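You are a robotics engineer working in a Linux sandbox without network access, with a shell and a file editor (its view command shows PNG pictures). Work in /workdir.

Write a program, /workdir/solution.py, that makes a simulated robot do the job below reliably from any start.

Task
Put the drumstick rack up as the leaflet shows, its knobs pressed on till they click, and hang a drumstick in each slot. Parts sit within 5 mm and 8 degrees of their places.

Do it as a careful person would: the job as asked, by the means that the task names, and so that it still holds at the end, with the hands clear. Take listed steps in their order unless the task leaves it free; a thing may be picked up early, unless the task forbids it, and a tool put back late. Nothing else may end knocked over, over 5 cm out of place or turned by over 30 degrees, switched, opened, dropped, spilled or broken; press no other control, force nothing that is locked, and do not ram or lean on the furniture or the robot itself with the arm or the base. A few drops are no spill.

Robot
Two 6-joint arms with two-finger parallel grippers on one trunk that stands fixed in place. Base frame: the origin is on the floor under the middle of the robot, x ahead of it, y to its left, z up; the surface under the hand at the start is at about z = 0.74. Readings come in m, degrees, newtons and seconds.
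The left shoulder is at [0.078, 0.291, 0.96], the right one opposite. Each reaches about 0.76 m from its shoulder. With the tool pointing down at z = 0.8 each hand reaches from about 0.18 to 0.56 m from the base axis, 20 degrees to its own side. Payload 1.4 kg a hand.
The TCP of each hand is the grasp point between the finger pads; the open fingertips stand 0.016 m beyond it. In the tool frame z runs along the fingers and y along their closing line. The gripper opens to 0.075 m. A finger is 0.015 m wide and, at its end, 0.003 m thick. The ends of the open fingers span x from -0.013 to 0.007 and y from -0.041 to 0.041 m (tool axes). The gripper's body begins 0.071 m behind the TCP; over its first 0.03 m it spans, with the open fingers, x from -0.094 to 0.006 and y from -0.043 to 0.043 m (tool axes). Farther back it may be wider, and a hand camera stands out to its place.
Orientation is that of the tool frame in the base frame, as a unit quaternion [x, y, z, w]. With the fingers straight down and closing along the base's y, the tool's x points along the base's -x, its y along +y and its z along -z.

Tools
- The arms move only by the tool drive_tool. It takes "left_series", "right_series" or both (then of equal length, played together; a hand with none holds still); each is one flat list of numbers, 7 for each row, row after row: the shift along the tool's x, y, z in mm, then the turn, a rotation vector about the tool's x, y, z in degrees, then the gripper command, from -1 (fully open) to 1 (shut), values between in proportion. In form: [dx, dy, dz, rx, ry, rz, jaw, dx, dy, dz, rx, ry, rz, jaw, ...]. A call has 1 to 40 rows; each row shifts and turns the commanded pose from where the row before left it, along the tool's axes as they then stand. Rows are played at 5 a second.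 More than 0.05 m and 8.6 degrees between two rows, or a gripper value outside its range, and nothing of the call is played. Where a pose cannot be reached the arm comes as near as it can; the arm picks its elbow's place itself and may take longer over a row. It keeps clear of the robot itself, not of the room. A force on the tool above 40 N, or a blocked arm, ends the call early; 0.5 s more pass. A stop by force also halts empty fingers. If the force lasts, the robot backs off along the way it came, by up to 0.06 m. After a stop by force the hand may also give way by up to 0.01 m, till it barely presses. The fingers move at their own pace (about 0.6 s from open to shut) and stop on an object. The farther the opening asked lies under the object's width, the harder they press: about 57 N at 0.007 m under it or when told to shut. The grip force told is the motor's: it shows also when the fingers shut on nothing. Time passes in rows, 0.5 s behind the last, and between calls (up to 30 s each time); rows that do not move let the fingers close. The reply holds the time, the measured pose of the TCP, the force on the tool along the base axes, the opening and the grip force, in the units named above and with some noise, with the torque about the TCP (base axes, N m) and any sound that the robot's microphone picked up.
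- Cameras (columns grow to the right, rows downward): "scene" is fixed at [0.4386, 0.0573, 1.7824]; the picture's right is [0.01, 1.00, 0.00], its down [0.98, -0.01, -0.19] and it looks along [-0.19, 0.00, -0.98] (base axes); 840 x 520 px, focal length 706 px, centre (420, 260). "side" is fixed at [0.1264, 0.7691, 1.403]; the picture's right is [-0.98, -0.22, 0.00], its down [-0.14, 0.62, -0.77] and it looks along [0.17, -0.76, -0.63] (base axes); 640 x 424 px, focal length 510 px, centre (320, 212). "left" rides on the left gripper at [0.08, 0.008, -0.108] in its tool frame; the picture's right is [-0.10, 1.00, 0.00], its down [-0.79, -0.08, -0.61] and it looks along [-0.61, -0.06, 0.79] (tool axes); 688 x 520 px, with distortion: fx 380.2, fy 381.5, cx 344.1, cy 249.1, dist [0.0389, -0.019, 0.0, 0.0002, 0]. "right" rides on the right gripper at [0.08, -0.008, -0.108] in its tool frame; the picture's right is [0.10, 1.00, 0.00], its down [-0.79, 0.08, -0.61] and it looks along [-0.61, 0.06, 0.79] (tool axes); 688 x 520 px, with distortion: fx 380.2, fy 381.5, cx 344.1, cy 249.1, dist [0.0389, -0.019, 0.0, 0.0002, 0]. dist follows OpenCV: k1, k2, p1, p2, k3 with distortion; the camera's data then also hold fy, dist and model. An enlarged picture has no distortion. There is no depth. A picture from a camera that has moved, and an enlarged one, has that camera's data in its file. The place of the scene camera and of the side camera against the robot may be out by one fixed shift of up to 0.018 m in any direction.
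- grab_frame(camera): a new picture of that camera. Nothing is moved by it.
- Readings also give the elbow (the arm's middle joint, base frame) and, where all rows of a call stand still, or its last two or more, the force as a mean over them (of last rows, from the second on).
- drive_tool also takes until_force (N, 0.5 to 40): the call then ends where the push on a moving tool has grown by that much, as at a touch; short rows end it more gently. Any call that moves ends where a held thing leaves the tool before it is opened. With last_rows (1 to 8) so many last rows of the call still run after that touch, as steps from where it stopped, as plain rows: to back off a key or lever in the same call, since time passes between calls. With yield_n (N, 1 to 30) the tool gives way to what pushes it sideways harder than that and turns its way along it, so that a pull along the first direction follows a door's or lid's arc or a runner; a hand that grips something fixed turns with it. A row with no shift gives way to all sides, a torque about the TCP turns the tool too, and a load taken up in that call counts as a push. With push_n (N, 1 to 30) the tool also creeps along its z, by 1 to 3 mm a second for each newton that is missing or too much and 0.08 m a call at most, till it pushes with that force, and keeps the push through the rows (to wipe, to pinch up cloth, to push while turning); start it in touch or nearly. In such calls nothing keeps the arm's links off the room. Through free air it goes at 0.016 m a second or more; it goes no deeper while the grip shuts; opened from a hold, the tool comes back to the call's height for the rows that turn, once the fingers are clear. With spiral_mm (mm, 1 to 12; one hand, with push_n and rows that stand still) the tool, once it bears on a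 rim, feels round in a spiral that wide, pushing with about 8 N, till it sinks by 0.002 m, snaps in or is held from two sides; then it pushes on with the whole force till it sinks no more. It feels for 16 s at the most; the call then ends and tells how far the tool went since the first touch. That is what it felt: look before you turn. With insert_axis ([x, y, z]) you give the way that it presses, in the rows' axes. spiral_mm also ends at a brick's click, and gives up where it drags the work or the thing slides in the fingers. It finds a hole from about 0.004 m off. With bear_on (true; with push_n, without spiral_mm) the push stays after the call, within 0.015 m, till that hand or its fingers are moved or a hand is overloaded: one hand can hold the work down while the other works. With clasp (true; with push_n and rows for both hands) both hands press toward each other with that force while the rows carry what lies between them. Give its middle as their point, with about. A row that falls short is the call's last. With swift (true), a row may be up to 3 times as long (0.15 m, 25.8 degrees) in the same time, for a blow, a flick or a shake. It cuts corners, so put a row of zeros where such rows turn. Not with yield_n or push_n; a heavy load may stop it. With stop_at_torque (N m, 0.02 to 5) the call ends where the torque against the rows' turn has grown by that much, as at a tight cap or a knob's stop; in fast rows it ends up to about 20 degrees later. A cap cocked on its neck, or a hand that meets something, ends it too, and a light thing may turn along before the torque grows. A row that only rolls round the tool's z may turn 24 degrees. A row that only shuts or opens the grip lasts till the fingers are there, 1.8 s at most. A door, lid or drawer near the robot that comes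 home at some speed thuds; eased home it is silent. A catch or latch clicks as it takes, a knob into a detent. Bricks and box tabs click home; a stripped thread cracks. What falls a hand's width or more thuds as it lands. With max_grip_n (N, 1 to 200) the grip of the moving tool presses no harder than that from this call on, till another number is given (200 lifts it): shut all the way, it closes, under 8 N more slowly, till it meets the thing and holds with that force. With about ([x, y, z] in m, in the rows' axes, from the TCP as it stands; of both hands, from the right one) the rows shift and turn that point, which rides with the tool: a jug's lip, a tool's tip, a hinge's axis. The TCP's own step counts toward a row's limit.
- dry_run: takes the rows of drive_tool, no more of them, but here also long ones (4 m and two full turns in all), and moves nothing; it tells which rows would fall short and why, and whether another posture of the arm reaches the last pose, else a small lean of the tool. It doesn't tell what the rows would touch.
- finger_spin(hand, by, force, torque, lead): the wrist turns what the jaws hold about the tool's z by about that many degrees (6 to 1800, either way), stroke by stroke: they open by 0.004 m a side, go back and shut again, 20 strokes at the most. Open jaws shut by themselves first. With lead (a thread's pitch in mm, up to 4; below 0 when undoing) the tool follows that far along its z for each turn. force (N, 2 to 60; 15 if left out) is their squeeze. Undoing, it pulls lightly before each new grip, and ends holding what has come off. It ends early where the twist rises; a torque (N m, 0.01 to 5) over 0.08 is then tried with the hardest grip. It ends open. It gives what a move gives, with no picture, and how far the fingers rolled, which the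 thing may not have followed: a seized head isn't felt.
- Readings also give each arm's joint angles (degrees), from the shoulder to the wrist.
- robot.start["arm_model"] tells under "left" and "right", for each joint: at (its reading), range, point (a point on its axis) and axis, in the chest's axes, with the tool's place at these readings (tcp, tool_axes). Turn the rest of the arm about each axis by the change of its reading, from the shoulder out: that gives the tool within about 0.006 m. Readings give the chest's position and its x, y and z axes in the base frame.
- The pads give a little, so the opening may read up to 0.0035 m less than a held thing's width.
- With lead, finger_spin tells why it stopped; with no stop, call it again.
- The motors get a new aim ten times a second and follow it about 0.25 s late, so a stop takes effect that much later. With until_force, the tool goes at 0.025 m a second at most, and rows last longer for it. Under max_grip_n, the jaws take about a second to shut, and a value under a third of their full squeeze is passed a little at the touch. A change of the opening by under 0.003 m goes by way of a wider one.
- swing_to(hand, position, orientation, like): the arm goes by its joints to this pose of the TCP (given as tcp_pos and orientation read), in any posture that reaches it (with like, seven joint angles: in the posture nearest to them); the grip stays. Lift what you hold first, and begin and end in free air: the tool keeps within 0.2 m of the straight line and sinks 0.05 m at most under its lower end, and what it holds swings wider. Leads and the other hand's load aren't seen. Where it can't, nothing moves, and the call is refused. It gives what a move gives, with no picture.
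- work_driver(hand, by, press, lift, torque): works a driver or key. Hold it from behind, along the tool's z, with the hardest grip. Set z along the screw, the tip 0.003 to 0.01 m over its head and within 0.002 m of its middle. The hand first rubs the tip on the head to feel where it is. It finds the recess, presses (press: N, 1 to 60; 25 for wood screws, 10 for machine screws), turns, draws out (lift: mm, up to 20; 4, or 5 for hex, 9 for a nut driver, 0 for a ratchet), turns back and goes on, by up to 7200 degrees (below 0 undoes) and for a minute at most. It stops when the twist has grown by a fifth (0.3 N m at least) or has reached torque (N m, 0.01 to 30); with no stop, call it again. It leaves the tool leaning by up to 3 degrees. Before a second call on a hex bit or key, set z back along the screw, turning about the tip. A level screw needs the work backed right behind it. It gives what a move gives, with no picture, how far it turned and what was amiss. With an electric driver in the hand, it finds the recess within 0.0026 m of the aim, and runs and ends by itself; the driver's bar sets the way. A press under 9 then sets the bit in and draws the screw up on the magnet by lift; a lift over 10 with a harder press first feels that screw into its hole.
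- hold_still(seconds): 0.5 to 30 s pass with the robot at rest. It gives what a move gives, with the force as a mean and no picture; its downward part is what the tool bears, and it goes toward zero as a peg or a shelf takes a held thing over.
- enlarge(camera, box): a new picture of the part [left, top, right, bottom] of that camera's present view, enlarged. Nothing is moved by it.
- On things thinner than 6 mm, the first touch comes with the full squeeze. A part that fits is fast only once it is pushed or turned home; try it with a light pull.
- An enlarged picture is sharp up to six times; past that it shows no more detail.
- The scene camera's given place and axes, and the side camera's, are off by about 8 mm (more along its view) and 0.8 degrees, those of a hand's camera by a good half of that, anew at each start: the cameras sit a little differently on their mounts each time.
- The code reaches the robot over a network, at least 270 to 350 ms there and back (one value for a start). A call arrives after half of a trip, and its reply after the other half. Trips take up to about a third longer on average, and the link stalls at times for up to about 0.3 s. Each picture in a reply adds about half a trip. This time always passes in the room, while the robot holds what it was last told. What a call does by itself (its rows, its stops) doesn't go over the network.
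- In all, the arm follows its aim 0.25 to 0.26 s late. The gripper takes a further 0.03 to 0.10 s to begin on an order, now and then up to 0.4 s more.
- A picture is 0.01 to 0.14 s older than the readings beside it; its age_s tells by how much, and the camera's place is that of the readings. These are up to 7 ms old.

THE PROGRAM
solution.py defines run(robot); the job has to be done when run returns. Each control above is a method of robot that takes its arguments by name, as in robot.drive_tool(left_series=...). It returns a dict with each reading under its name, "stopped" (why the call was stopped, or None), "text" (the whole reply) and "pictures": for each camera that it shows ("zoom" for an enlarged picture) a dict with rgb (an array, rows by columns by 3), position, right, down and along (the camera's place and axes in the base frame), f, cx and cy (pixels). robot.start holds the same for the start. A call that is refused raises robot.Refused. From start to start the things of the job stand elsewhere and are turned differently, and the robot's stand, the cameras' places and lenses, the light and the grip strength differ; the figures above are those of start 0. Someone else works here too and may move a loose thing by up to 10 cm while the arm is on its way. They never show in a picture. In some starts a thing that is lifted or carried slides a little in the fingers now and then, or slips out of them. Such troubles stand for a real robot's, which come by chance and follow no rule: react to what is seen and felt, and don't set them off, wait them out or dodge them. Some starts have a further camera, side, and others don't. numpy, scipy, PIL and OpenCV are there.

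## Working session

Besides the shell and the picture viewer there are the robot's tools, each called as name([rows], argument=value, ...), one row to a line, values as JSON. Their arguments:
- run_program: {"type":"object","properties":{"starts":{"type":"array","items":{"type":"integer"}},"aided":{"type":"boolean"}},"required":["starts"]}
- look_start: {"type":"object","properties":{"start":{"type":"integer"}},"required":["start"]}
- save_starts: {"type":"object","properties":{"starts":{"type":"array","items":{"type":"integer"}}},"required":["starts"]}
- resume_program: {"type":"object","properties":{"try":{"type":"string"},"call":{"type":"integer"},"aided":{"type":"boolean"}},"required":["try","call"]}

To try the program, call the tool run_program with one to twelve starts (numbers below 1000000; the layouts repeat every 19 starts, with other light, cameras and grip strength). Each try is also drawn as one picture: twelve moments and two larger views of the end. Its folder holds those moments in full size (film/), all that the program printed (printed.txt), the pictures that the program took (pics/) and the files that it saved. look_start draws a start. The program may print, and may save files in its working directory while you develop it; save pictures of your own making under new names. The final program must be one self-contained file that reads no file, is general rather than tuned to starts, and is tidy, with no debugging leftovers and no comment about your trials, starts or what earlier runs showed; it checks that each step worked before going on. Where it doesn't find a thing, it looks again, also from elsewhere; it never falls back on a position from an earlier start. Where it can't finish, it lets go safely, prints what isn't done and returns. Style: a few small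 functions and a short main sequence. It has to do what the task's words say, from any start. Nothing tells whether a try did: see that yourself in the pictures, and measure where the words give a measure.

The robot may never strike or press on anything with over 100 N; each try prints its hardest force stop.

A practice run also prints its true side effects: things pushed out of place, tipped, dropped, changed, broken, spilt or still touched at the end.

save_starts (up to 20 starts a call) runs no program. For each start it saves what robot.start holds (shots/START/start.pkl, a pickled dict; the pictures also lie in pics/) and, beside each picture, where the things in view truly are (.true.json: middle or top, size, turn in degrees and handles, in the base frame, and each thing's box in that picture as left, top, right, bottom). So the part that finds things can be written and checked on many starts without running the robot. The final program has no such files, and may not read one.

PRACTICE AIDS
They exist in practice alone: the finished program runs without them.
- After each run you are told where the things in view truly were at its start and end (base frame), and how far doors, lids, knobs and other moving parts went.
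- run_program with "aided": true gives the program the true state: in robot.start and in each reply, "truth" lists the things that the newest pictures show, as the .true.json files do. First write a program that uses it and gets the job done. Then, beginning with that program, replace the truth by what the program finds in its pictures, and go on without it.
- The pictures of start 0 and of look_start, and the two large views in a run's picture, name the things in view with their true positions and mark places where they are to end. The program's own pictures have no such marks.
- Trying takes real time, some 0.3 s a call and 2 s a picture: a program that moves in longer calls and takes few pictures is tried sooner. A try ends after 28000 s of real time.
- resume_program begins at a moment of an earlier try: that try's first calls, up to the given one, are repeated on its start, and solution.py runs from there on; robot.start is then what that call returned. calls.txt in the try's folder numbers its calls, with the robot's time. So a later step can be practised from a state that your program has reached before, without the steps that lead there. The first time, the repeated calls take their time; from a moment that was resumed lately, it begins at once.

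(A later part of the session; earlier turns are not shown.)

```bash
cd /workdir && ls && wc -l src/*.py && cat build.sh && nproc && cat src/10_geom.py src/20_shapes.py
```

```text
__pycache__
build.sh
dev
pics
runs
shots
solution.py
src
start0
tmp
  137 src/10_geom.py
  154 src/20_shapes.py
  336 src/30_vision.py
   90 src/40_arm.py
  268 src/50_cell.py
  257 src/60_find.py
   88 src/65_watch.py
  239 src/70_handle.py
  180 src/80_build.py
 1749 total
#!/bin/bash
# usage: build.sh [extra files]  (dev build with recorder)
cd /workdir; cat src/*.py "$@" dev/rec.py > solution.py; python -m py_compile solution.py && wc -l solution.py
2
"""Put up the drumstick rack: posts, slotted bar, knobs, then a drumstick in each slot.

The arms' readings are only roughly true, so every step is guided by the cameras: outline
models of the parts are fitted to the edges in the pictures, and each fit also refines a model
of the arms' errors. Lengths are in mm and angles in degrees; a twist is [shift, turn].
"""
import collections
import contextlib
import copy
import functools
import itertools

import cv2
import numpy as np
from scipy.spatial import cKDTree
from scipy.spatial.transform import Rotation

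X, Y, Z = np.eye(3)
inv, norm = np.linalg.inv, np.linalg.norm


# ---------------------------------------------------------------- geometry

def unit(v):
    return v / (norm(v, axis=-1, keepdims=True) + 1e-12)


def shift(v):
    pose = np.eye(4)
    pose[:3, 3] = v
    return pose


def turn(v):
    pose = np.eye(4)
    pose[:3, :3] = cv2.Rodrigues(np.radians(np.array(v, float)))[0]
    return pose


def frame(origin, z, y):
    """The pose at origin with this z axis, its y axis as near to y as can be."""
    pose, x = shift(origin), unit(np.cross(y, z))
    pose[:3, :3] = np.c_[x, np.cross(unit(z), x), unit(z)]
    return pose


def apply(pose, points):
    return np.asarray(points) @ pose[:3, :3].T + pose[:3, 3]


def nudged(pose, twist):
    """The pose shifted, and turned about its own origin, along the base axes."""
    out = turn(twist[3:]) @ pose
    out[:3, 3] = pose[:3, 3] + twist[:3]
    return out


def twist_between(start, end):
    spin = Rotation.from_matrix(end[:3, :3] @ start[:3, :3].T).as_rotvec(degrees=True)
    return np.r_[end[:3, 3] - start[:3, 3], spin]


def between(start, end, count):
    """Poses at equal steps from the start toward the end."""
    twist = twist_between(start, end)
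    return [nudged(start, twist * k / count) for k in range(count)]


def angle(a, b):
    return np.degrees(np.arccos(np.clip(unit(a) @ unit(b), -1, 1)))


def heading(v):
    return np.degrees(np.arctan2(v[1], v[0]))


def twist_slopes(axes, origin):
    """Shifts along the axes and turns about them at origin, as twists about the base's origin."""
    return np.block([[axes, np.radians(np.cross(origin, axes.T).T)], [0 * axes, axes]])


def tool_pose(position, yaw=0, pitch=0, roll=0):
    """Fingers straight down, then raised by pitch toward the heading yaw."""
    return shift(position) @ turn(Z * yaw) @ turn(Y * (180 - pitch)) @ turn(Z * roll)


# ---------------------------------------------------------------- kinematics

SIDE = {"left": -1, "right": 1}
JOINT_LOW = np.array([-148, -88, 22, -88, 15, -118])
JOINT_HIGH = np.array([173, 118, 175, 88, 165, 118])
LINK_MASSES = (0, 1.3, 1.0, 0.5, 0.4, 0.7)
LINK_CENTRES = ((0, 0, 0), (0, 0, 130), (120, 0, 55), (60, 0, 30), (0, 0, 0), (75, 0, 0))


def link_poses(hand, q):
    """Turret, upper arm, forearm, wrist, hand, flange and tool."""
    s = SIDE[hand]
    steps = [shift([60, -300 * s, 960]) @ turn(Z * s * q[0]), shift(X * 20) @ turn(Y * q[1]),
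             shift(Z * 264) @ turn(Y * (q[2] - 90)), shift([245, 0, 60]) @ turn(Y * q[3]),
             shift(X * 74) @ turn(Z * s * (90 - q[4])), turn(X * s * q[5]),
             shift([166.3, 0, -44]) @ turn(Y * 90)]
    return list(itertools.accumulate(steps, np.matmul))


def joints_for(hand, tool):
    """Joint angles for a tool pose; beyond the arm's reach they leave the joints' range."""
    s = SIDE[hand]
    wrist = apply(tool, [-44, 0, -166.3]) - [60, -300 * s, 960]
    local = turn(-Z * heading(wrist)) @ tool
    dip, swing = np.arctan2(-local[2, 2], local[0, 2]), np.arcsin(np.clip(local[1, 2], -1, 1))
    rest = turn(-Z * np.degrees(swing)) @ turn(-Y * np.degrees(dip)) @ local
    out, up = norm(wrist[:2]) - 20 - 74 * np.cos(dip), wrist[2] + 74 * np.sin(dip)
    upper, fore, crank = 264, np.hypot(245, 60), np.arctan2(60, 245)
    bend = np.arccos(np.clip((out ** 2 + up ** 2 - upper ** 2 - fore ** 2) / (2 * upper * fore), -1, 1))
    lean = np.arctan2(out, up) - np.arctan2(fore * np.sin(bend), upper + fore * np.cos(bend))
    q = [lean, bend + crank, dip - lean - bend - crank + np.pi / 2, np.pi / 2 - s * swing,
         s * np.arctan2(rest[2, 1], rest[1, 1])]
    return np.r_[s * heading(wrist), np.degrees(q)]


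def joint_room(q):
    return min((q - JOINT_LOW).min(), (JOINT_HIGH - q).min())


def joint_axes(hand, links):
    s = SIDE[hand]
    return np.array([link[:3, :3] @ axis for link, axis in zip(links, (s * Z, Y, Y, Y, -s * Z, s * X))])


def gravity_torques(hand, q):
    links = link_poses(hand, q)[:6]
    centres = np.array([apply(link, centre) for link, centre in zip(links, LINK_CENTRES)])
    levers = centres - np.array(links)[:, None, :3, 3]
    return -9.81e-3 * np.triu(np.cross(joint_axes(hand, links)[:, None], levers)[..., 2]) @ LINK_MASSES


# ---------------------------------------------------------------- shapes

class Solid:
    """A closed surface over a stack of counter-clockwise rings; slack is its outline's doubt, if it has one."""

    def __init__(self, rings, colour, slack=0.3, hides=True):
        self.a = np.array(rings, float)
        self.b = np.roll(self.a, -1, axis=1)
        self.colour, self.slack, self.hides = colour, slack, hides
        self.quads = np.stack([self.a[:-1], self.b[:-1], self.b[1:], self.a[1:]], axis=2)
        self.normals = np.cross(self.b[1:] - self.a[:-1], self.a[1:] - self.b[:-1])

    def cloud(self):
        """Points on the surface, for judging clearances; sparse on the robot's bulky parts."""
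        gap = 3.5 if self.colour else 16
        rings = np.vstack([np.linspace(a, b, int(np.abs(b - a).max() / gap) + 2) for a, b in itertools.pairwise(self.a)])
        lines = [*zip(rings.reshape(-1, 3), np.roll(rings, 1, axis=1).reshape(-1, 3))]
        if self.hides:
            lines += [(corner, cap.mean(0)) for cap in self.a[[0, -1]] for corner in cap]
        points = np.vstack([np.linspace(a, b, int(norm(b - a) / gap) + 2) for a, b in lines])
        return points[np.unique((points / gap).round(), axis=0, return_index=True)[1]]

    def facing(self, eye):
        """Which faces an eye sees: the lower cap, each band of quads, the upper cap."""
        sides = ((eye - self.a[:-1]) * self.normals).sum(-1) > 0
        return np.vstack([eye[2] < self.a[0, :, 2], sides, eye[2] > self.a[-1, :, 2]]).astype(int)

    def outline(self, eye):
        """The silhouette's segments, running counter-clockwise as the eye sees them."""
        front = self.facing(eye)
        sense = np.r_[np.diff(front, axis=0).ravel(), (np.roll(front, 1, axis=1) - front)[1:-1].ravel()]
        segments = np.stack([np.vstack([*self.a, *self.a[:-1]]), np.vstack([*self.b, *self.a[1:]])], axis=1)
        return np.concatenate([segments[sense > 0], segments[sense < 0, ::-1]])


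def refined(rows, step=14):
    """The rows of a profile with more put between, at most step apart in the first column."""
    rows = np.array(rows, float)
    parts = [np.linspace(a, b, int((b[0] - a[0]) // step) + 1, endpoint=False) for a, b in zip(rows, rows[1:])]
    return np.vstack(parts + [rows[-1:]])


def lathe(profile, colour, centre=(0, 0), sides=28, **options):
    """A turned solid from rows (z, radius) or (z, radius along x, radius along y)."""
    t = np.linspace(0, 2 * np.pi, sides, endpoint=False)
    return Solid([np.c_[centre[0] + row[1] * np.cos(t), centre[1] + row[-1] * np.sin(t), row[0] + 0 * t]
                  for row in refined(profile)], colour, **options)


def prism(corners, low, high, colour, **options):
    return Solid([[(x, y, z) for x, y in corners] for z in (low, high)], colour, **options)


def block(rows, colour=None, **options):
    """A solid from rectangular sections (z, x from, x to, y from, y to)."""
    return Solid([[(a, c, z), (b, c, z), (b, d, z), (a, d, z)] for z, a, b, c, d in refined(rows)],
                 colour, **options)


def rounded_rectangle(half_x, half_y, radius):
    corners = enumerate([(1, 1), (-1, 1), (-1, -1), (1, -1)])
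    return [(sx * (half_x - radius) + radius * np.cos(t), sy * (half_y - radius) + radius * np.sin(t))
            for k, (sx, sy) in corners for t in np.linspace(k, k + 1, 5) * np.pi / 2]


BOARD_TOP = 754
POST_Y = (150, -150)
SLOT_Y = (-106, -53, 0, 53, 106)
SOCKET_FLOOR, SOCKET_TOP = 4, 34
POST_SHOULDER, POST_LENGTH = 140, 160
BAR_THICK, KNOB_HEIGHT = 9, 20


def bar_corners():
    notch = [(-23.8, 13), (-16.7, 8.95), (9, 8.95), (9, -8.95), (-16.7, -8.95), (-23.8, -13)]
    slots = [(x, y + slot) for slot in SLOT_Y[::-1] for x, y in notch]
    return [(-23.8, -167.7), (23.8, -167.7), (23.8, 167.7), (-23.8, 167.7)] + slots


def bar_tiles():
    """The bar in small pieces, by which to tell what it hides."""
    teeth = [(-23, y + 26.5, 17) for y in (-159, *SLOT_Y)] + [(-23, y, 9) for y in (-158.5, 158.5)]
    return [block([(z, x, 23, y - half, y + half) for z in (0, BAR_THICK)], "red", slack=None)
            for x, y, half in teeth + [(9.5, y, 10) for y in SLOT_Y]]


# The board's origin is on its top, a drumstick's in its knuckle, other parts' on their underside.
SHAPES = {
    "board": [prism(rounded_rectangle(149.6, 439.4, 1), -14, -1.8, "yellow", slack=1.0, hides=False)],
    "tray": [prism(rounded_rectangle(140.2, 115.2, 14.5), 12.7, 12.8, "steel", slack=1.5, hides=False)],
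    "pan": [prism(rounded_rectangle(60, 172.2, 12), 14.9, 15, "steel", slack=1.0, hides=False)]
    + [lathe([(3.6, 11.7), (SOCKET_TOP, 11.7)], "steel", (0, y)) for y in POST_Y]
    + [lathe([(32.5, 6.2), (32.6, 6.2)], "bore", (0, y), slack=0.6, hides=False) for y in POST_Y],
    "post": [lathe([(0, 5), (1, 6), (POST_SHOULDER, 6), (POST_SHOULDER, 4), (157.5, 4), (POST_LENGTH, 2.5)],
                   "chrome")],
    "bar": [prism(bar_corners(), 0, BAR_THICK, "red", hides=False), *bar_tiles()],
    "knob": [lathe([(0, 11), (16, 11), (KNOB_HEIGHT, 7)], "black")],
    "drumstick": [lathe([(-116.7, 3.3, 4), (-115.5, 7.9, 9.5), (-112.5, 12, 14.5), (-107.5, 15, 18),
                         (-94.5, 18.4, 22.2), (-80.5, 19, 22.8), (-59, 15.8, 19), (-36, 8.8, 10.5),
                         (-24.5, 5.7, 6.8), (-18.5, 5.3, 6.3), (-8, 5.5, 6.5), (-6.5, 7.5, 7.5), (-4, 12, 12),
                         (4, 11.8, 11.8), (7.5, 9.3, 9.3), (9, 7, 7), (9.5, 5, 5)], "skin", slack=0.5)],
    "post holder": [block([(z - 3, 0, 16, -11, 11), (z + 3, 0, 16, -11, 11)], "yellow") for z in (15, 125)],
    "bar holder": [block([(-8, -31, 31, y - 4, y + 4), (6, -31, 31, y - 4, y + 4)], "yellow") for y in (-80, 80)],
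    "pedestal": [block([(795, -80, 162, y, y + 144), (857, -80, 162, y, y + 144)]) for y in range(-432, 432, 144)],
    "upper arm": [block([(-35, -36, 36, -45, 45), (300, -36, 36, -45, 45)])],
    "forearm": [block([(25, a, a + 70, -42, 42), (95, a, a + 70, -42, 42)]) for a in range(0, 280, 70)],
    "wrist": [block([(-32, -32, 40, -38, 38), (30, -32, 106, -38, 38), (92, 0, 106, -32, 32)])],
    "palm": [block([(-87, -94, 7, -43, 43), (-63, -94, 7, -43, 43)]),
             lathe([(-200, 31), (-87, 31)], None, (-44, 0), sides=10),
             block([(-124, -15, 75, -15, 15), (-114, -15, 75, -15, 15)]),
             block([(-133, 73, 103, -21, 21), (-103, 73, 103, -21, 21)])],
}
FINGER = [(-64, -93, 7.5, 2.5, 23.6), (-54.2, -93, 7.5, 2.5, 24), (-44, -66.5, 7.3, 2.5, 20.15),
          (-31, -48.5, 7.1, 2.4, 14.9), (-11.6, -30.5, 6.9, 0.9, 7.05), (15, -7, 6.5, 0, 2.6), (16, -4, 4.7, 0, 1.6)]


class Body:
    """Something placed relative to a parent: a part, a piece of the robot or a camera."""

    def __init__(self, kind, state=np.eye(4), parent=None):
        self.kind, self.state, self.parent, self.solids = kind, state, parent, SHAPES.get(kind, [])

    @property
    def pose(self):
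        return self.parent.pose @ self.state if self.parent else self.state

    def step(self, start, twist):
        self.state = nudged(start, twist)

    def slopes(self):
        return twist_slopes(self.parent.pose[:3, :3] if self.parent else np.eye(3), self.point())

    def point(self, x=0, y=0, z=0):
        return apply(self.pose, [x, y, z])

    @property
    def axis(self):
        return self.pose[:3, 2]

    def middle(self):
        return self.cloud().mean(0)

    def cloud(self):
        return apply(self.pose, np.vstack([solid.cloud for solid in self.solids]))


@functools.cache
def gripper_solids(opening):
    half = opening / 2
    return [block([(z, a, b, half + c, half + d) for z, a, b, c, d in FINGER], "black"),
            block([(z, a, b, -half - d, -half - c) for z, a, b, c, d in FINGER], "black"), *SHAPES["palm"]]
```

```bash
cd /workdir && cat src/30_vision.py src/40_arm.py
```

```text
# ---------------------------------------------------------------- pictures

def ramp(value, low, high):
    return np.clip((value - low) / (high - low), 0, 1)


def likeness(rgb, colour):
    """From 0 to 1, how much these pixels look like the named material."""
    r, g, b = np.moveaxis(rgb, -1, 0)
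    total = r + g + b + 15
    red, yellow = (r - g) / total, (g - b) / total
    if colour == "yellow":
        return ramp(yellow, 0.12, 0.19) * ramp(red, 0.25, 0.18)
    if colour == "red":
        return ramp(red - yellow, 0.10, 0.20)
    if colour == "skin":
        return ramp(red + yellow, 0.04, 0.085) * ramp(yellow, 0.19, 0.15) * ramp(red - yellow, 0.25, 0.18) * ramp(total, 110, 170)
    if colour == "black":
        return ramp(total, 360, 270) * ramp(np.abs(r - b), 45, 25)
    return ramp(yellow, 0.24, 0.14) * ramp(red, 0.14, 0.08)


def colour_cast(rgb):
    """The tint of a picture's bright greys."""
    pixels = np.float32(rgb).reshape(-1, 3)
    greys = pixels[(pixels.min(1) >= 0.6 * pixels.max(1)) & (pixels.max(1) < 250)]
    white = np.median(greys[greys.sum(1) >= np.percentile(greys.sum(1), 70)], axis=0)
    return white / white.mean()


def sample(image, pixels):
    """Interpolated values at an array of pixel places."""
    places = np.float32(pixels).reshape(len(pixels), -1, 2)
    values = cv2.remap(image, places, None, cv2.INTER_LINEAR, borderMode=cv2.BORDER_REPLICATE)
    return values.reshape(pixels.shape[:-1] + image.shape[2:])


def told_pose(picture):
    return frame(np.array(picture["position"]) * 1000, np.array(picture["along"]), np.array(picture["down"]))


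class View:
    """An undistorted picture with its camera and the depths that are expected in it."""

    def __init__(self, picture, camera, cast=1):
        self.camera, self.f = camera, picture["f"]
        self.centre = np.array([picture["cx"], picture["cy"]]) - 0.5
        rgb = np.ascontiguousarray(picture["rgb"])
        self.size = np.array(rgb.shape[1::-1])
        if "dist" in picture:
            lens, ideal = (np.array([[self.f, 0, self.centre[0]], [0, fy, self.centre[1]], [0, 0, 1]])
                           for fy in (picture["fy"], self.f))
            maps = cv2.initUndistortRectifyMap(lens, np.array(picture["dist"], float), None, ideal,
                                               rgb.shape[1::-1], cv2.CV_32FC1)
            rgb = cv2.remap(rgb, *maps, cv2.INTER_CUBIC, borderMode=cv2.BORDER_REPLICATE)
        self.rgb = cv2.GaussianBlur(np.float32(rgb) / cast, (0, 0), 0.7)
        self.depths = self.backdrop = np.full(rgb.shape[:2], 1e5, np.float32)

    def project(self, points):
        local = apply(inv(self.camera.pose), points)
        return self.centre + self.f * local[..., :2] / np.maximum(local[..., 2:], 1), local[..., 2]

    def holds(self, pixels, border=5):
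        return ((pixels > border) & (pixels < self.size - 1 - border)).all(-1)

    def shade(self, bodies):
        """Draws a rough depth picture of the bodies, from far to near."""
        faces = []
        for body in bodies:
            eye = apply(inv(body.pose), self.camera.point())
            for solid in (s for s in body.solids if s.hides):
                front = solid.facing(eye) > 0
                for group in (solid.quads[front[1:-1]], solid.a[[0, -1]][front[[0, -1], 0]]):
                    pixels, depth = self.project(apply(body.pose, group))
                    ahead = (depth > 25).all(1) & ((pixels.max(1) > 0) & (pixels.min(1) < self.size)).all(1)
                    faces += zip(depth[ahead].mean(1), np.int32(pixels[ahead].round()))
        image = np.full_like(self.backdrop, 1e5)
        for depth, corners in sorted(faces, key=lambda face: -face[0]):
            cv2.fillPoly(image, [corners], float(depth))
        self.depths = np.minimum(image, self.backdrop)

    def frozen(self, screens):
        """A copy that keeps the camera, and what stands in its way, as they are now."""
        view = copy.copy(self)
        view.shade(screens)
        view.backdrop, view.camera = cv2.erode(view.depths, np.ones((7, 7))), Body("camera", self.camera.pose)
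        return view

    def contour(self, body, solid, step=5):
        """A solid's visible silhouette: points in space and in the picture, outward normals, depths."""
        ends = apply(body.pose, solid.outline(apply(inv(body.pose), self.camera.point())))
        far = np.maximum(norm(ends - self.camera.point(), axis=2).mean(1), 50)
        across = norm(np.cross(ends[:, 1] - ends[:, 0], unit(ends.mean(1) - self.camera.point())), axis=1)
        run = np.r_[0, np.cumsum(across * self.f / far + 1e-6)]
        step = max(step, run[-1] / 600)
        place = np.interp(np.arange(step / 2, run[-1], step), run, np.arange(len(run)))
        start, end = ends[place.astype(int)].transpose(1, 0, 2)
        points = start + (end - start) * (place % 1)[:, None]
        pixels, depth = self.project(points)
        normals = unit(self.project(points + 0.1 * unit(end - start))[0] - pixels)[:, ::-1] * [-1, 1]
        column, row = np.int32(np.clip(pixels + 3 * normals + 0.5, 0, self.size - 1)).T
        keep = self.holds(pixels) & (depth > 25) & (self.depths[row, column] > depth - 8)
        return points[keep], pixels[keep], normals[keep], depth[keep]

    def edges(self, pixels, normals, colour, reach):
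        """At each pixel along the normals: just where an edge of that material lies, and how clear it is.

        Skin may lose its colour in the shade, and chrome mirrors other things except on its top.
        """
        steps = np.arange(-reach - 3, reach + 4)
        line = pixels[:, None] + steps[:, None] * normals[:, None]
        sideways = 1.5 * normals[:, None, ::-1] * [1, -1]
        profile = sum(sample(self.rgb, line + k * sideways) for k in (-1, 0, 1)) / 3
        change = (profile[:, 2:] - profile[:, :-2])[:, 1:-1]
        grey = change.mean(-1)
        strength = np.sqrt(grey ** 2 + 2 * ((change - grey[..., None]) ** 2).sum(-1))
        disguised = {"skin": 1, "chrome": ramp(normals @ self.camera.pose[2, :2, None], 0.5, 0.1)}.get(colour, 0)
        like = np.maximum(likeness(profile, colour), np.float32(0.3 * disguised))
        clear = strength / (strength + 30) * like[:, :-4] * (1 - 0.6 * like[:, 4:]) * (strength > 4)
        if colour in ("black", "bore"):
            clear *= grey > 0
        before, here, after = strength[:, :-2], strength[:, 1:-1], strength[:, 2:]
        fine = 0.5 * (after - before) / np.maximum(2 * here - before - after, 1e-3)
        return steps[3:-3] + np.clip(fine, -0.5, 0.5), clear[:, 1:-1] * (here >= before) * (here > after)


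def colouring(views, body):
    """How much the pictures look like the body's material, just inside and just outside its outline."""
    solid, samples = body.solids[0], [(1, 0)]
    for view in views:
        _, pixels, normals, _ = view.contour(body, solid)
        if len(pixels):
            samples += list(likeness(sample(view.rgb, pixels[:, None] + [[-2.5], [3.5]] * normals[:, None]), solid.colour))
    return np.mean(samples, axis=0)


def shade(views, bodies):
    for view in views:
        view.shade(bodies)


class Outline:
    """A solid's visible outline, and the edges across it as far out as the state's doubt reaches."""

    def __init__(self, view, body, solid, slopes, doubt):
        points, pixels, normals, depth = view.contour(body, solid)
        self.body, self.count = body, len(points)
        if self.count:
            local = np.c_[normals * view.f, -((pixels - view.centre) * normals).sum(1)] / depth[:, None]
            gradients = local @ view.camera.pose[:3, :3].T
            self.rows = np.c_[gradients, np.radians(np.cross(points, gradients))] @ slopes
            self.sigma = np.hypot(0.5, solid.slack * view.f / depth)
            self.spread = np.sqrt(abs((self.rows @ doubt * self.rows).sum(1).mean()))
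            self.reach = int(min(4 * self.spread, 150) + 2 * self.sigma.mean() + 3)
            self.places, self.clear = view.edges(pixels, normals, solid.colour, self.reach)

    def support(self, shifts, blur):
        """How well the edges bear out each of many shifts of the outline's points."""
        width = np.hypot(self.sigma.mean() + 0.3, blur * self.spread)
        kernel = np.exp(-0.5 * (np.arange(-int(3 * width), int(3 * width) + 1)[None] / width) ** 2)
        soft = np.minimum(cv2.filter2D(self.clear, -1, kernel), cv2.dilate(self.clear, np.uint8(kernel > 0.13)))
        soft[:, [0, -1]] = 0
        columns = np.clip(np.int32(shifts + self.reach + 0.5), 0, 2 * self.reach)
        return soft.ravel()[columns + soft.shape[1] * np.arange(self.count)].sum(1) / (self.count + 24)

    def pull(self, width):
        """The information on the state, the pull on it, and how well each point lies on an edge."""
        variance = self.sigma ** 2 + 0.8 + width ** 2
        best = np.arange(self.count), np.argmax(self.clear * np.exp(-0.5 * self.places ** 2 / variance[:, None]), axis=1)
        offsets, clear = self.places[best], self.clear[best]
        hits = ramp(clear, 0.04, 0.17) * ramp(np.abs(offsets) / (self.sigma + 0.4), 2, 1)
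        trust = clear * ramp(hits.mean() + width / 4, 0.1, 0.5) / (1 + offsets ** 2 / variance) ** 2
        weights = trust / self.sigma ** 2 / (0.8 + trust.sum() / 12)
        return self.rows.T @ (self.rows * weights[:, None]), self.rows.T @ (weights * offsets), hits


def square_root(covariance):
    values, vectors = np.linalg.eigh(covariance)
    return vectors * np.sqrt(np.maximum(values, 0))


def likeliest_change(outlines, doubt):
    """The change of state within the doubt that best lays the outlines on edges, bred from random ones."""
    root, random = square_root(doubt), np.random.default_rng(0)
    effects, axes = np.linalg.eigh(root.T @ sum(o.rows.T @ o.rows / o.count for o in outlines) @ root)
    basis = root @ axes[:, effects > 0.1][:, -12:]
    rows, best = [np.float32(outline.rows @ basis).T for outline in outlines], np.zeros((1, basis.shape[1]))
    noise = random.normal(0, 1.2, (1800, basis.shape[1]))
    for scale in 0.65 ** np.arange(8):
        trials = np.float32(np.vstack([best, random.choice(best, len(noise)) + noise]))
        support = sum(outline.support(trials @ slopes, 0.15 * scale) for outline, slopes in zip(outlines, rows))
        best = trials[np.argsort((trials ** 2).sum(1) - 800 * support)[:20]]
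        noise = random.normal(0, 1.2, (600, basis.shape[1]))
        noise *= np.where(random.random(noise.shape) < 0.15, 1, 0.65 * scale * random.random((600, 1)))
    return basis @ best[0]


class Belief:
    """A joint Gaussian estimate of the states of some bodies, refined by pictures."""

    def __init__(self):
        self.part, self.covariance, self.hits = {}, np.zeros((0, 0)), {}

    def track(self, body, doubt):
        """Begins anew with a body whose state has this spread."""
        if body not in self.part:
            self.part[body] = slice(len(self.covariance), len(self.covariance) + len(doubt))
            self.covariance = np.pad(self.covariance, (0, len(doubt)))
        self.fade(body, 0, doubt)

    def fade(self, body, keep, doubt):
        """Keeps a share of what is known of a body's state; the rest reverts to the doubt."""
        part = self.part[body]
        self.covariance[:, part] *= keep
        self.covariance.T[:, part] *= keep
        self.covariance[part, part] += np.diag((1 - keep ** 2) * np.square(doubt))

    def slopes(self, body):
        rows = self.slopes(body.parent) if body.parent else np.zeros((6, len(self.covariance)))
        if body in self.part:
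            rows[:, self.part[body]] = body.slopes()
        return rows

    def outlines(self, views, bodies, doubt):
        slopes = {body: self.slopes(body) for body in bodies + [view.camera for view in views]}
        outlines = (Outline(view, body, solid, slopes[body] - slopes[view.camera], doubt)
                    for view in views for body in bodies for solid in body.solids if solid.colour and solid.slack)
        return [outline for outline in outlines if outline.count]

    def move(self, states, change):
        for body, part in self.part.items():
            body.step(states[body], change[part])
        return change

    def descend(self, views, bodies, states, moved):
        """A search, then an iterated Kalman update, from a guess; gives the change and its covariance."""
        prior, gain = self.covariance, np.eye(len(moved))
        self.move(states, moved)
        self.hits = {**self.hits, **dict.fromkeys(bodies, ())}
        for doubt in (prior, prior / 2, prior / 16):
            outlines = self.outlines(views, bodies, doubt)
            if not any(outline.spread > 1.2 for outline in outlines):
                break
            moved = self.move(states, moved + likeliest_change(outlines, doubt))
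        for width in (1.5, 0.5, 0):
            if not (outlines := outlines and self.outlines(views, bodies, 0 * prior)):
                break
            information, pull, hits = zip(*(outline.pull(width) for outline in outlines))
            gain = inv(np.eye(len(prior)) + sum(information) @ prior)
            moved = self.move(states, prior @ gain @ (sum(pull) + sum(information) @ moved))
            for body in bodies:
                self.hits[body] = [hit for outline, found in zip(outlines, hits) if outline.body is body for hit in found]
        return moved, (prior @ gain + gain.T @ prior) / 2

    def fit(self, views, bodies, least=0, guesses=1):
        """Lays the bodies' outlines on the edges, unless they then match less than the least share."""
        states, none, trials = {body: body.state for body in self.part}, np.zeros(len(self.covariance)), []
        for k in range(guesses):
            guess = square_root(self.covariance) @ np.random.default_rng(k).normal(none) if k else none
            trials.append((*self.descend(views, bodies, states, guess), self.hits, self.match(*bodies)))
            if self.match(*bodies) > 0.8:
                break
        moved, covariance, self.hits, match = max(trials, key=lambda trial: trial[-1])
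        self.move(states, moved if match >= least else none)
        if match >= least:
            self.covariance = covariance

    def match(self, *bodies, benefit=0):
        """The share of the bodies' outline on edges in their last fit; benefit if little of it showed."""
        hits = [hit for body in bodies for hit in self.hits.get(body, ())]
        return float((sum(hits) + 6 * benefit) / (len(hits) + 6))

    def between(self, body, other, point):
        """The covariance of a point of a body, relative to another body."""
        slopes = inv(twist_slopes(np.eye(3), point))[:3] @ (self.slopes(body) - self.slopes(other))
        return slopes @ self.covariance @ slopes.T


def align(views, bodies, doubt, mover=None, benefit=0):
    """Fits by moving only the mover, or else the first body; tells how well the bodies match."""
    belief = Belief()
    belief.track(mover or bodies[0], doubt)
    belief.fit(views, bodies)
    return belief.match(*bodies, benefit=benefit)


def edge_field(image):
    """Edge directions as doubled angles, weighted by a saturating edge strength."""
    dx, dy = (cv2.Sobel(image, cv2.CV_32F, k, 1 - k).reshape(*image.shape[:2], -1) for k in (1, 0))
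    power = (dx * dx + dy * dy).mean(-1, keepdims=True)
    return np.dstack([(dx * dx - dy * dy).mean(-1), (2 * dx * dy).mean(-1)]) / (power + 30 ** 2)


def stencil(body, scale):
    """What edge_field and the colour map show around a body seen from above, as a kernel."""
    half = int(norm(body.cloud()[:, :2], axis=1).max() / scale) + 6
    mask = np.zeros((8 * half + 4,) * 2, np.uint8)
    for faces in (body.solids[0].quads.reshape(-1, 4, 3), body.solids[0].a[:1]):
        for face in np.int32(4 * (apply(body.pose, faces)[..., :2] / scale + half) + 2):
            cv2.fillPoly(mask, [face], 255)
    mask = cv2.GaussianBlur(cv2.resize(np.float32(mask), None, fx=0.25, fy=0.25, interpolation=cv2.INTER_AREA),
                            (0, 0), 0.6)
    edges = edge_field(mask / 15)
    inside = mask / 255
    around = cv2.dilate(inside, np.ones((7, 7))) - inside
    return np.dstack([edges / norm(edges, axis=2).sum(), 0.5 * inside / inside.sum() - 0.25 * around / around.sum()])


def plan_view(view, grid, colour):
    """Edges and the material's likeness on a level grid of points, and where these are in view."""
    pixels, depth = view.project(grid)
    seen = view.holds(pixels) & (depth > 30) & (sample(cv2.erode(view.depths, np.ones((5, 5))), pixels) > depth + 10)
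    blur = 0.4 * norm(grid[0, 1] - grid[0, 0]) * view.f / max(np.median(depth), 200)
    flat = sample(cv2.GaussianBlur(view.rgb, (0, 0), blur), pixels)
    return np.dstack([edge_field(flat), likeness(flat, colour) - 0.4, seen]) * seen[..., None]


def spot(views, kind, rest, yaws, area, taken):
    """Likely poses and their scores, best first, of a thing that rests as given, in the area and off taken points."""
    scale, middle = np.clip(np.ptp(Body(kind).cloud()) / 80, 2.5, 6), Z * Body(kind, rest).middle()
    xs, ys = (np.arange(low, high, scale) for low, high in zip(*area))
    grid = np.dstack([*np.meshgrid(xs, ys), np.zeros((len(ys), len(xs)))]) + middle
    free = taken.query(grid[..., :2], distance_upper_bound=7)[0] > 7
    total = sum(plan_view(view, grid, SHAPES[kind][0].colour) for view in views)
    field = np.float32(total[..., :3] / (total[..., 3:] + 0.2) * free[..., None])
    best, best_yaw = np.full(free.shape, -1, np.float32), np.zeros(free.shape)
    for yaw in yaws:
        kernel = stencil(Body(kind, turn(Z * yaw) @ rest), scale)
        score = sum(cv2.filter2D(field[..., k], -1, kernel[..., k], borderType=cv2.BORDER_CONSTANT) for k in range(3))
        best_yaw[score > best] = yaw
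        best = np.maximum(best, score)
    peaks = map(tuple, np.argwhere((best == cv2.dilate(best, np.ones((int(18 / scale) * 2 + 1,) * 2))) & (best > 0.25)))
    return [(shift(grid[peak] - middle) @ turn(Z * best_yaw[peak]) @ rest, best[peak])
            for peak in sorted(peaks, key=lambda peak: -best[peak])]


# ---------------------------------------------------------------- arms

class Setback(Exception):
    """A step did not go as planned."""


# An arm's errors: joint offsets, joint give per N m, base twist, tool twist, joint backlash.
# The joint offsets are taken to leave the fingertips where they are read in a middling pose.
ARM_DOUBT = np.r_[0.6, 0.6, 0.6, 3, 3, 3, 0, 0.08, 0.12, 0.4, 0.6, 0, 2.5, 2.5, 3, 0.4, 0.5, 0.3,
                  0.6, 0.6, 0.6, 0.3, 0.3, 0.3, 0.06, 0.06, 0.06, 0.15, 0.15, 0.15]
ARM_USUAL = np.r_[np.zeros(6), 0, 0.05, 0.08, 0.5, 0.9, 0, 0, 0, 0, 0, -0.7, 0, np.zeros(12)]
FULL_OPENING = 75


class Arm(Body):
    """As a body an arm is its gripper; its state is the errors between readings and truth."""

    def __init__(self, hand, start):
        super().__init__("gripper", ARM_USUAL)
        self.hand, self.jaw, self.load, self.grasp, self.trail = hand, FULL_OPENING, None, None, []
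        self.links = [Body(kind) for kind in ("upper arm", "forearm", "wrist")]
        middling = tool_pose([400, -300 * SIDE[hand], 850])
        bent = [link_poses(hand, q)[-1] for q in joints_for(hand, middling) + np.eye(6)]
        self.drift = np.pad((bent - middling)[:, :3, 3].T, ((0, 3), (0, 0)))
        self.read(start)
        self.told_mount = inv(self.reading) @ told_pose(start["pictures"][hand])
        self.camera, self.grip = Body(hand, self.told_mount, self), Body("grip", parent=self)

    def read(self, reply):
        reading = shift(np.array(reply[self.hand + "_tcp_pos"]) * 1000)
        reading[:3, :3] = Rotation.from_quat(reply[self.hand + "_orientation"]).as_matrix()
        self.opening = reply[self.hand + "_opening"] * 1000
        self.force = np.array(reply.get(self.hand + "_mean force", reply[self.hand + "_wrist_force"]))
        self.solids = gripper_solids(round(self.opening))
        self.stand(reading)

    def stand(self, reading):
        self.reading, self.q = reading, joints_for(self.hand, reading)
        self.step(self.state, 0)

    def step(self, start, change):
        self.state = start + change
        shoulder = shift([60, -300 * SIDE[self.hand], 920])
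        self.base = nudged(shoulder, self.state[12:18] - self.drift @ self.state[:6]) @ inv(shoulder)
        self.tip = nudged(np.eye(4), self.state[18:24])
        self.chain = self.true_links(self.q)
        for link, pose in zip(self.links, self.chain[1:]):
            link.state = pose

    @property
    def pose(self):
        return self.chain[-1]

    def joint_errors(self, q):
        return self.state[:6] + self.state[6:12] * gravity_torques(self.hand, q) + self.state[24:]

    def true_links(self, q):
        *links, tool = (self.base @ link for link in link_poses(self.hand, q + self.joint_errors(q)))
        return links + [tool @ self.tip]

    def joints(self, tool):
        """The joint readings at which the tool truly has this pose; None if out of reach."""
        true = joints_for(self.hand, inv(self.base) @ tool @ inv(self.tip))
        if joint_room(true - self.state[:6]) < -3:
            return None
        q = true - self.joint_errors(true - self.state[:6])
        return q if joint_room(q) > 0 else None

    def looking(self, target, distance, yaw, pitch, roll=0, aside=0):
        """The tool's pose with the target in the part of the picture that the fingers leave free."""
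        return tool_pose(target, yaw, pitch, roll) @ shift(distance * unit(np.r_[0.4, aside, -1]) - self.camera.state[:3, 3])

    def slopes(self):
        axes = joint_axes(self.hand, self.chain)
        joints = np.c_[np.radians(np.cross(np.array(self.chain)[:6, :3, 3], axes)), axes].T
        return np.c_[joints - self.drift, joints * gravity_torques(self.hand, self.q),
                     twist_slopes(np.eye(3), self.chain[0][:3, 3] - 40 * Z),
                     twist_slopes(self.pose[:3, :3], self.point()), joints]

    def rows(self, readings, pace):
        """Rows of drive_tool that lead through these readings; pace 1 is the fastest."""
        rows = []
        for start, end in itertools.pairwise([self.reading, *readings]):
            twist = twist_between(start, end)
            count = int(max(norm(twist[:3]) / 45, norm(twist[3:]) / 8) / pace) + 1
            poses = between(start, end, count) + [end]
            rows += [twist_between(np.eye(4), inv(a) @ b) for a, b in itertools.pairwise(poses)]
        return rows
```

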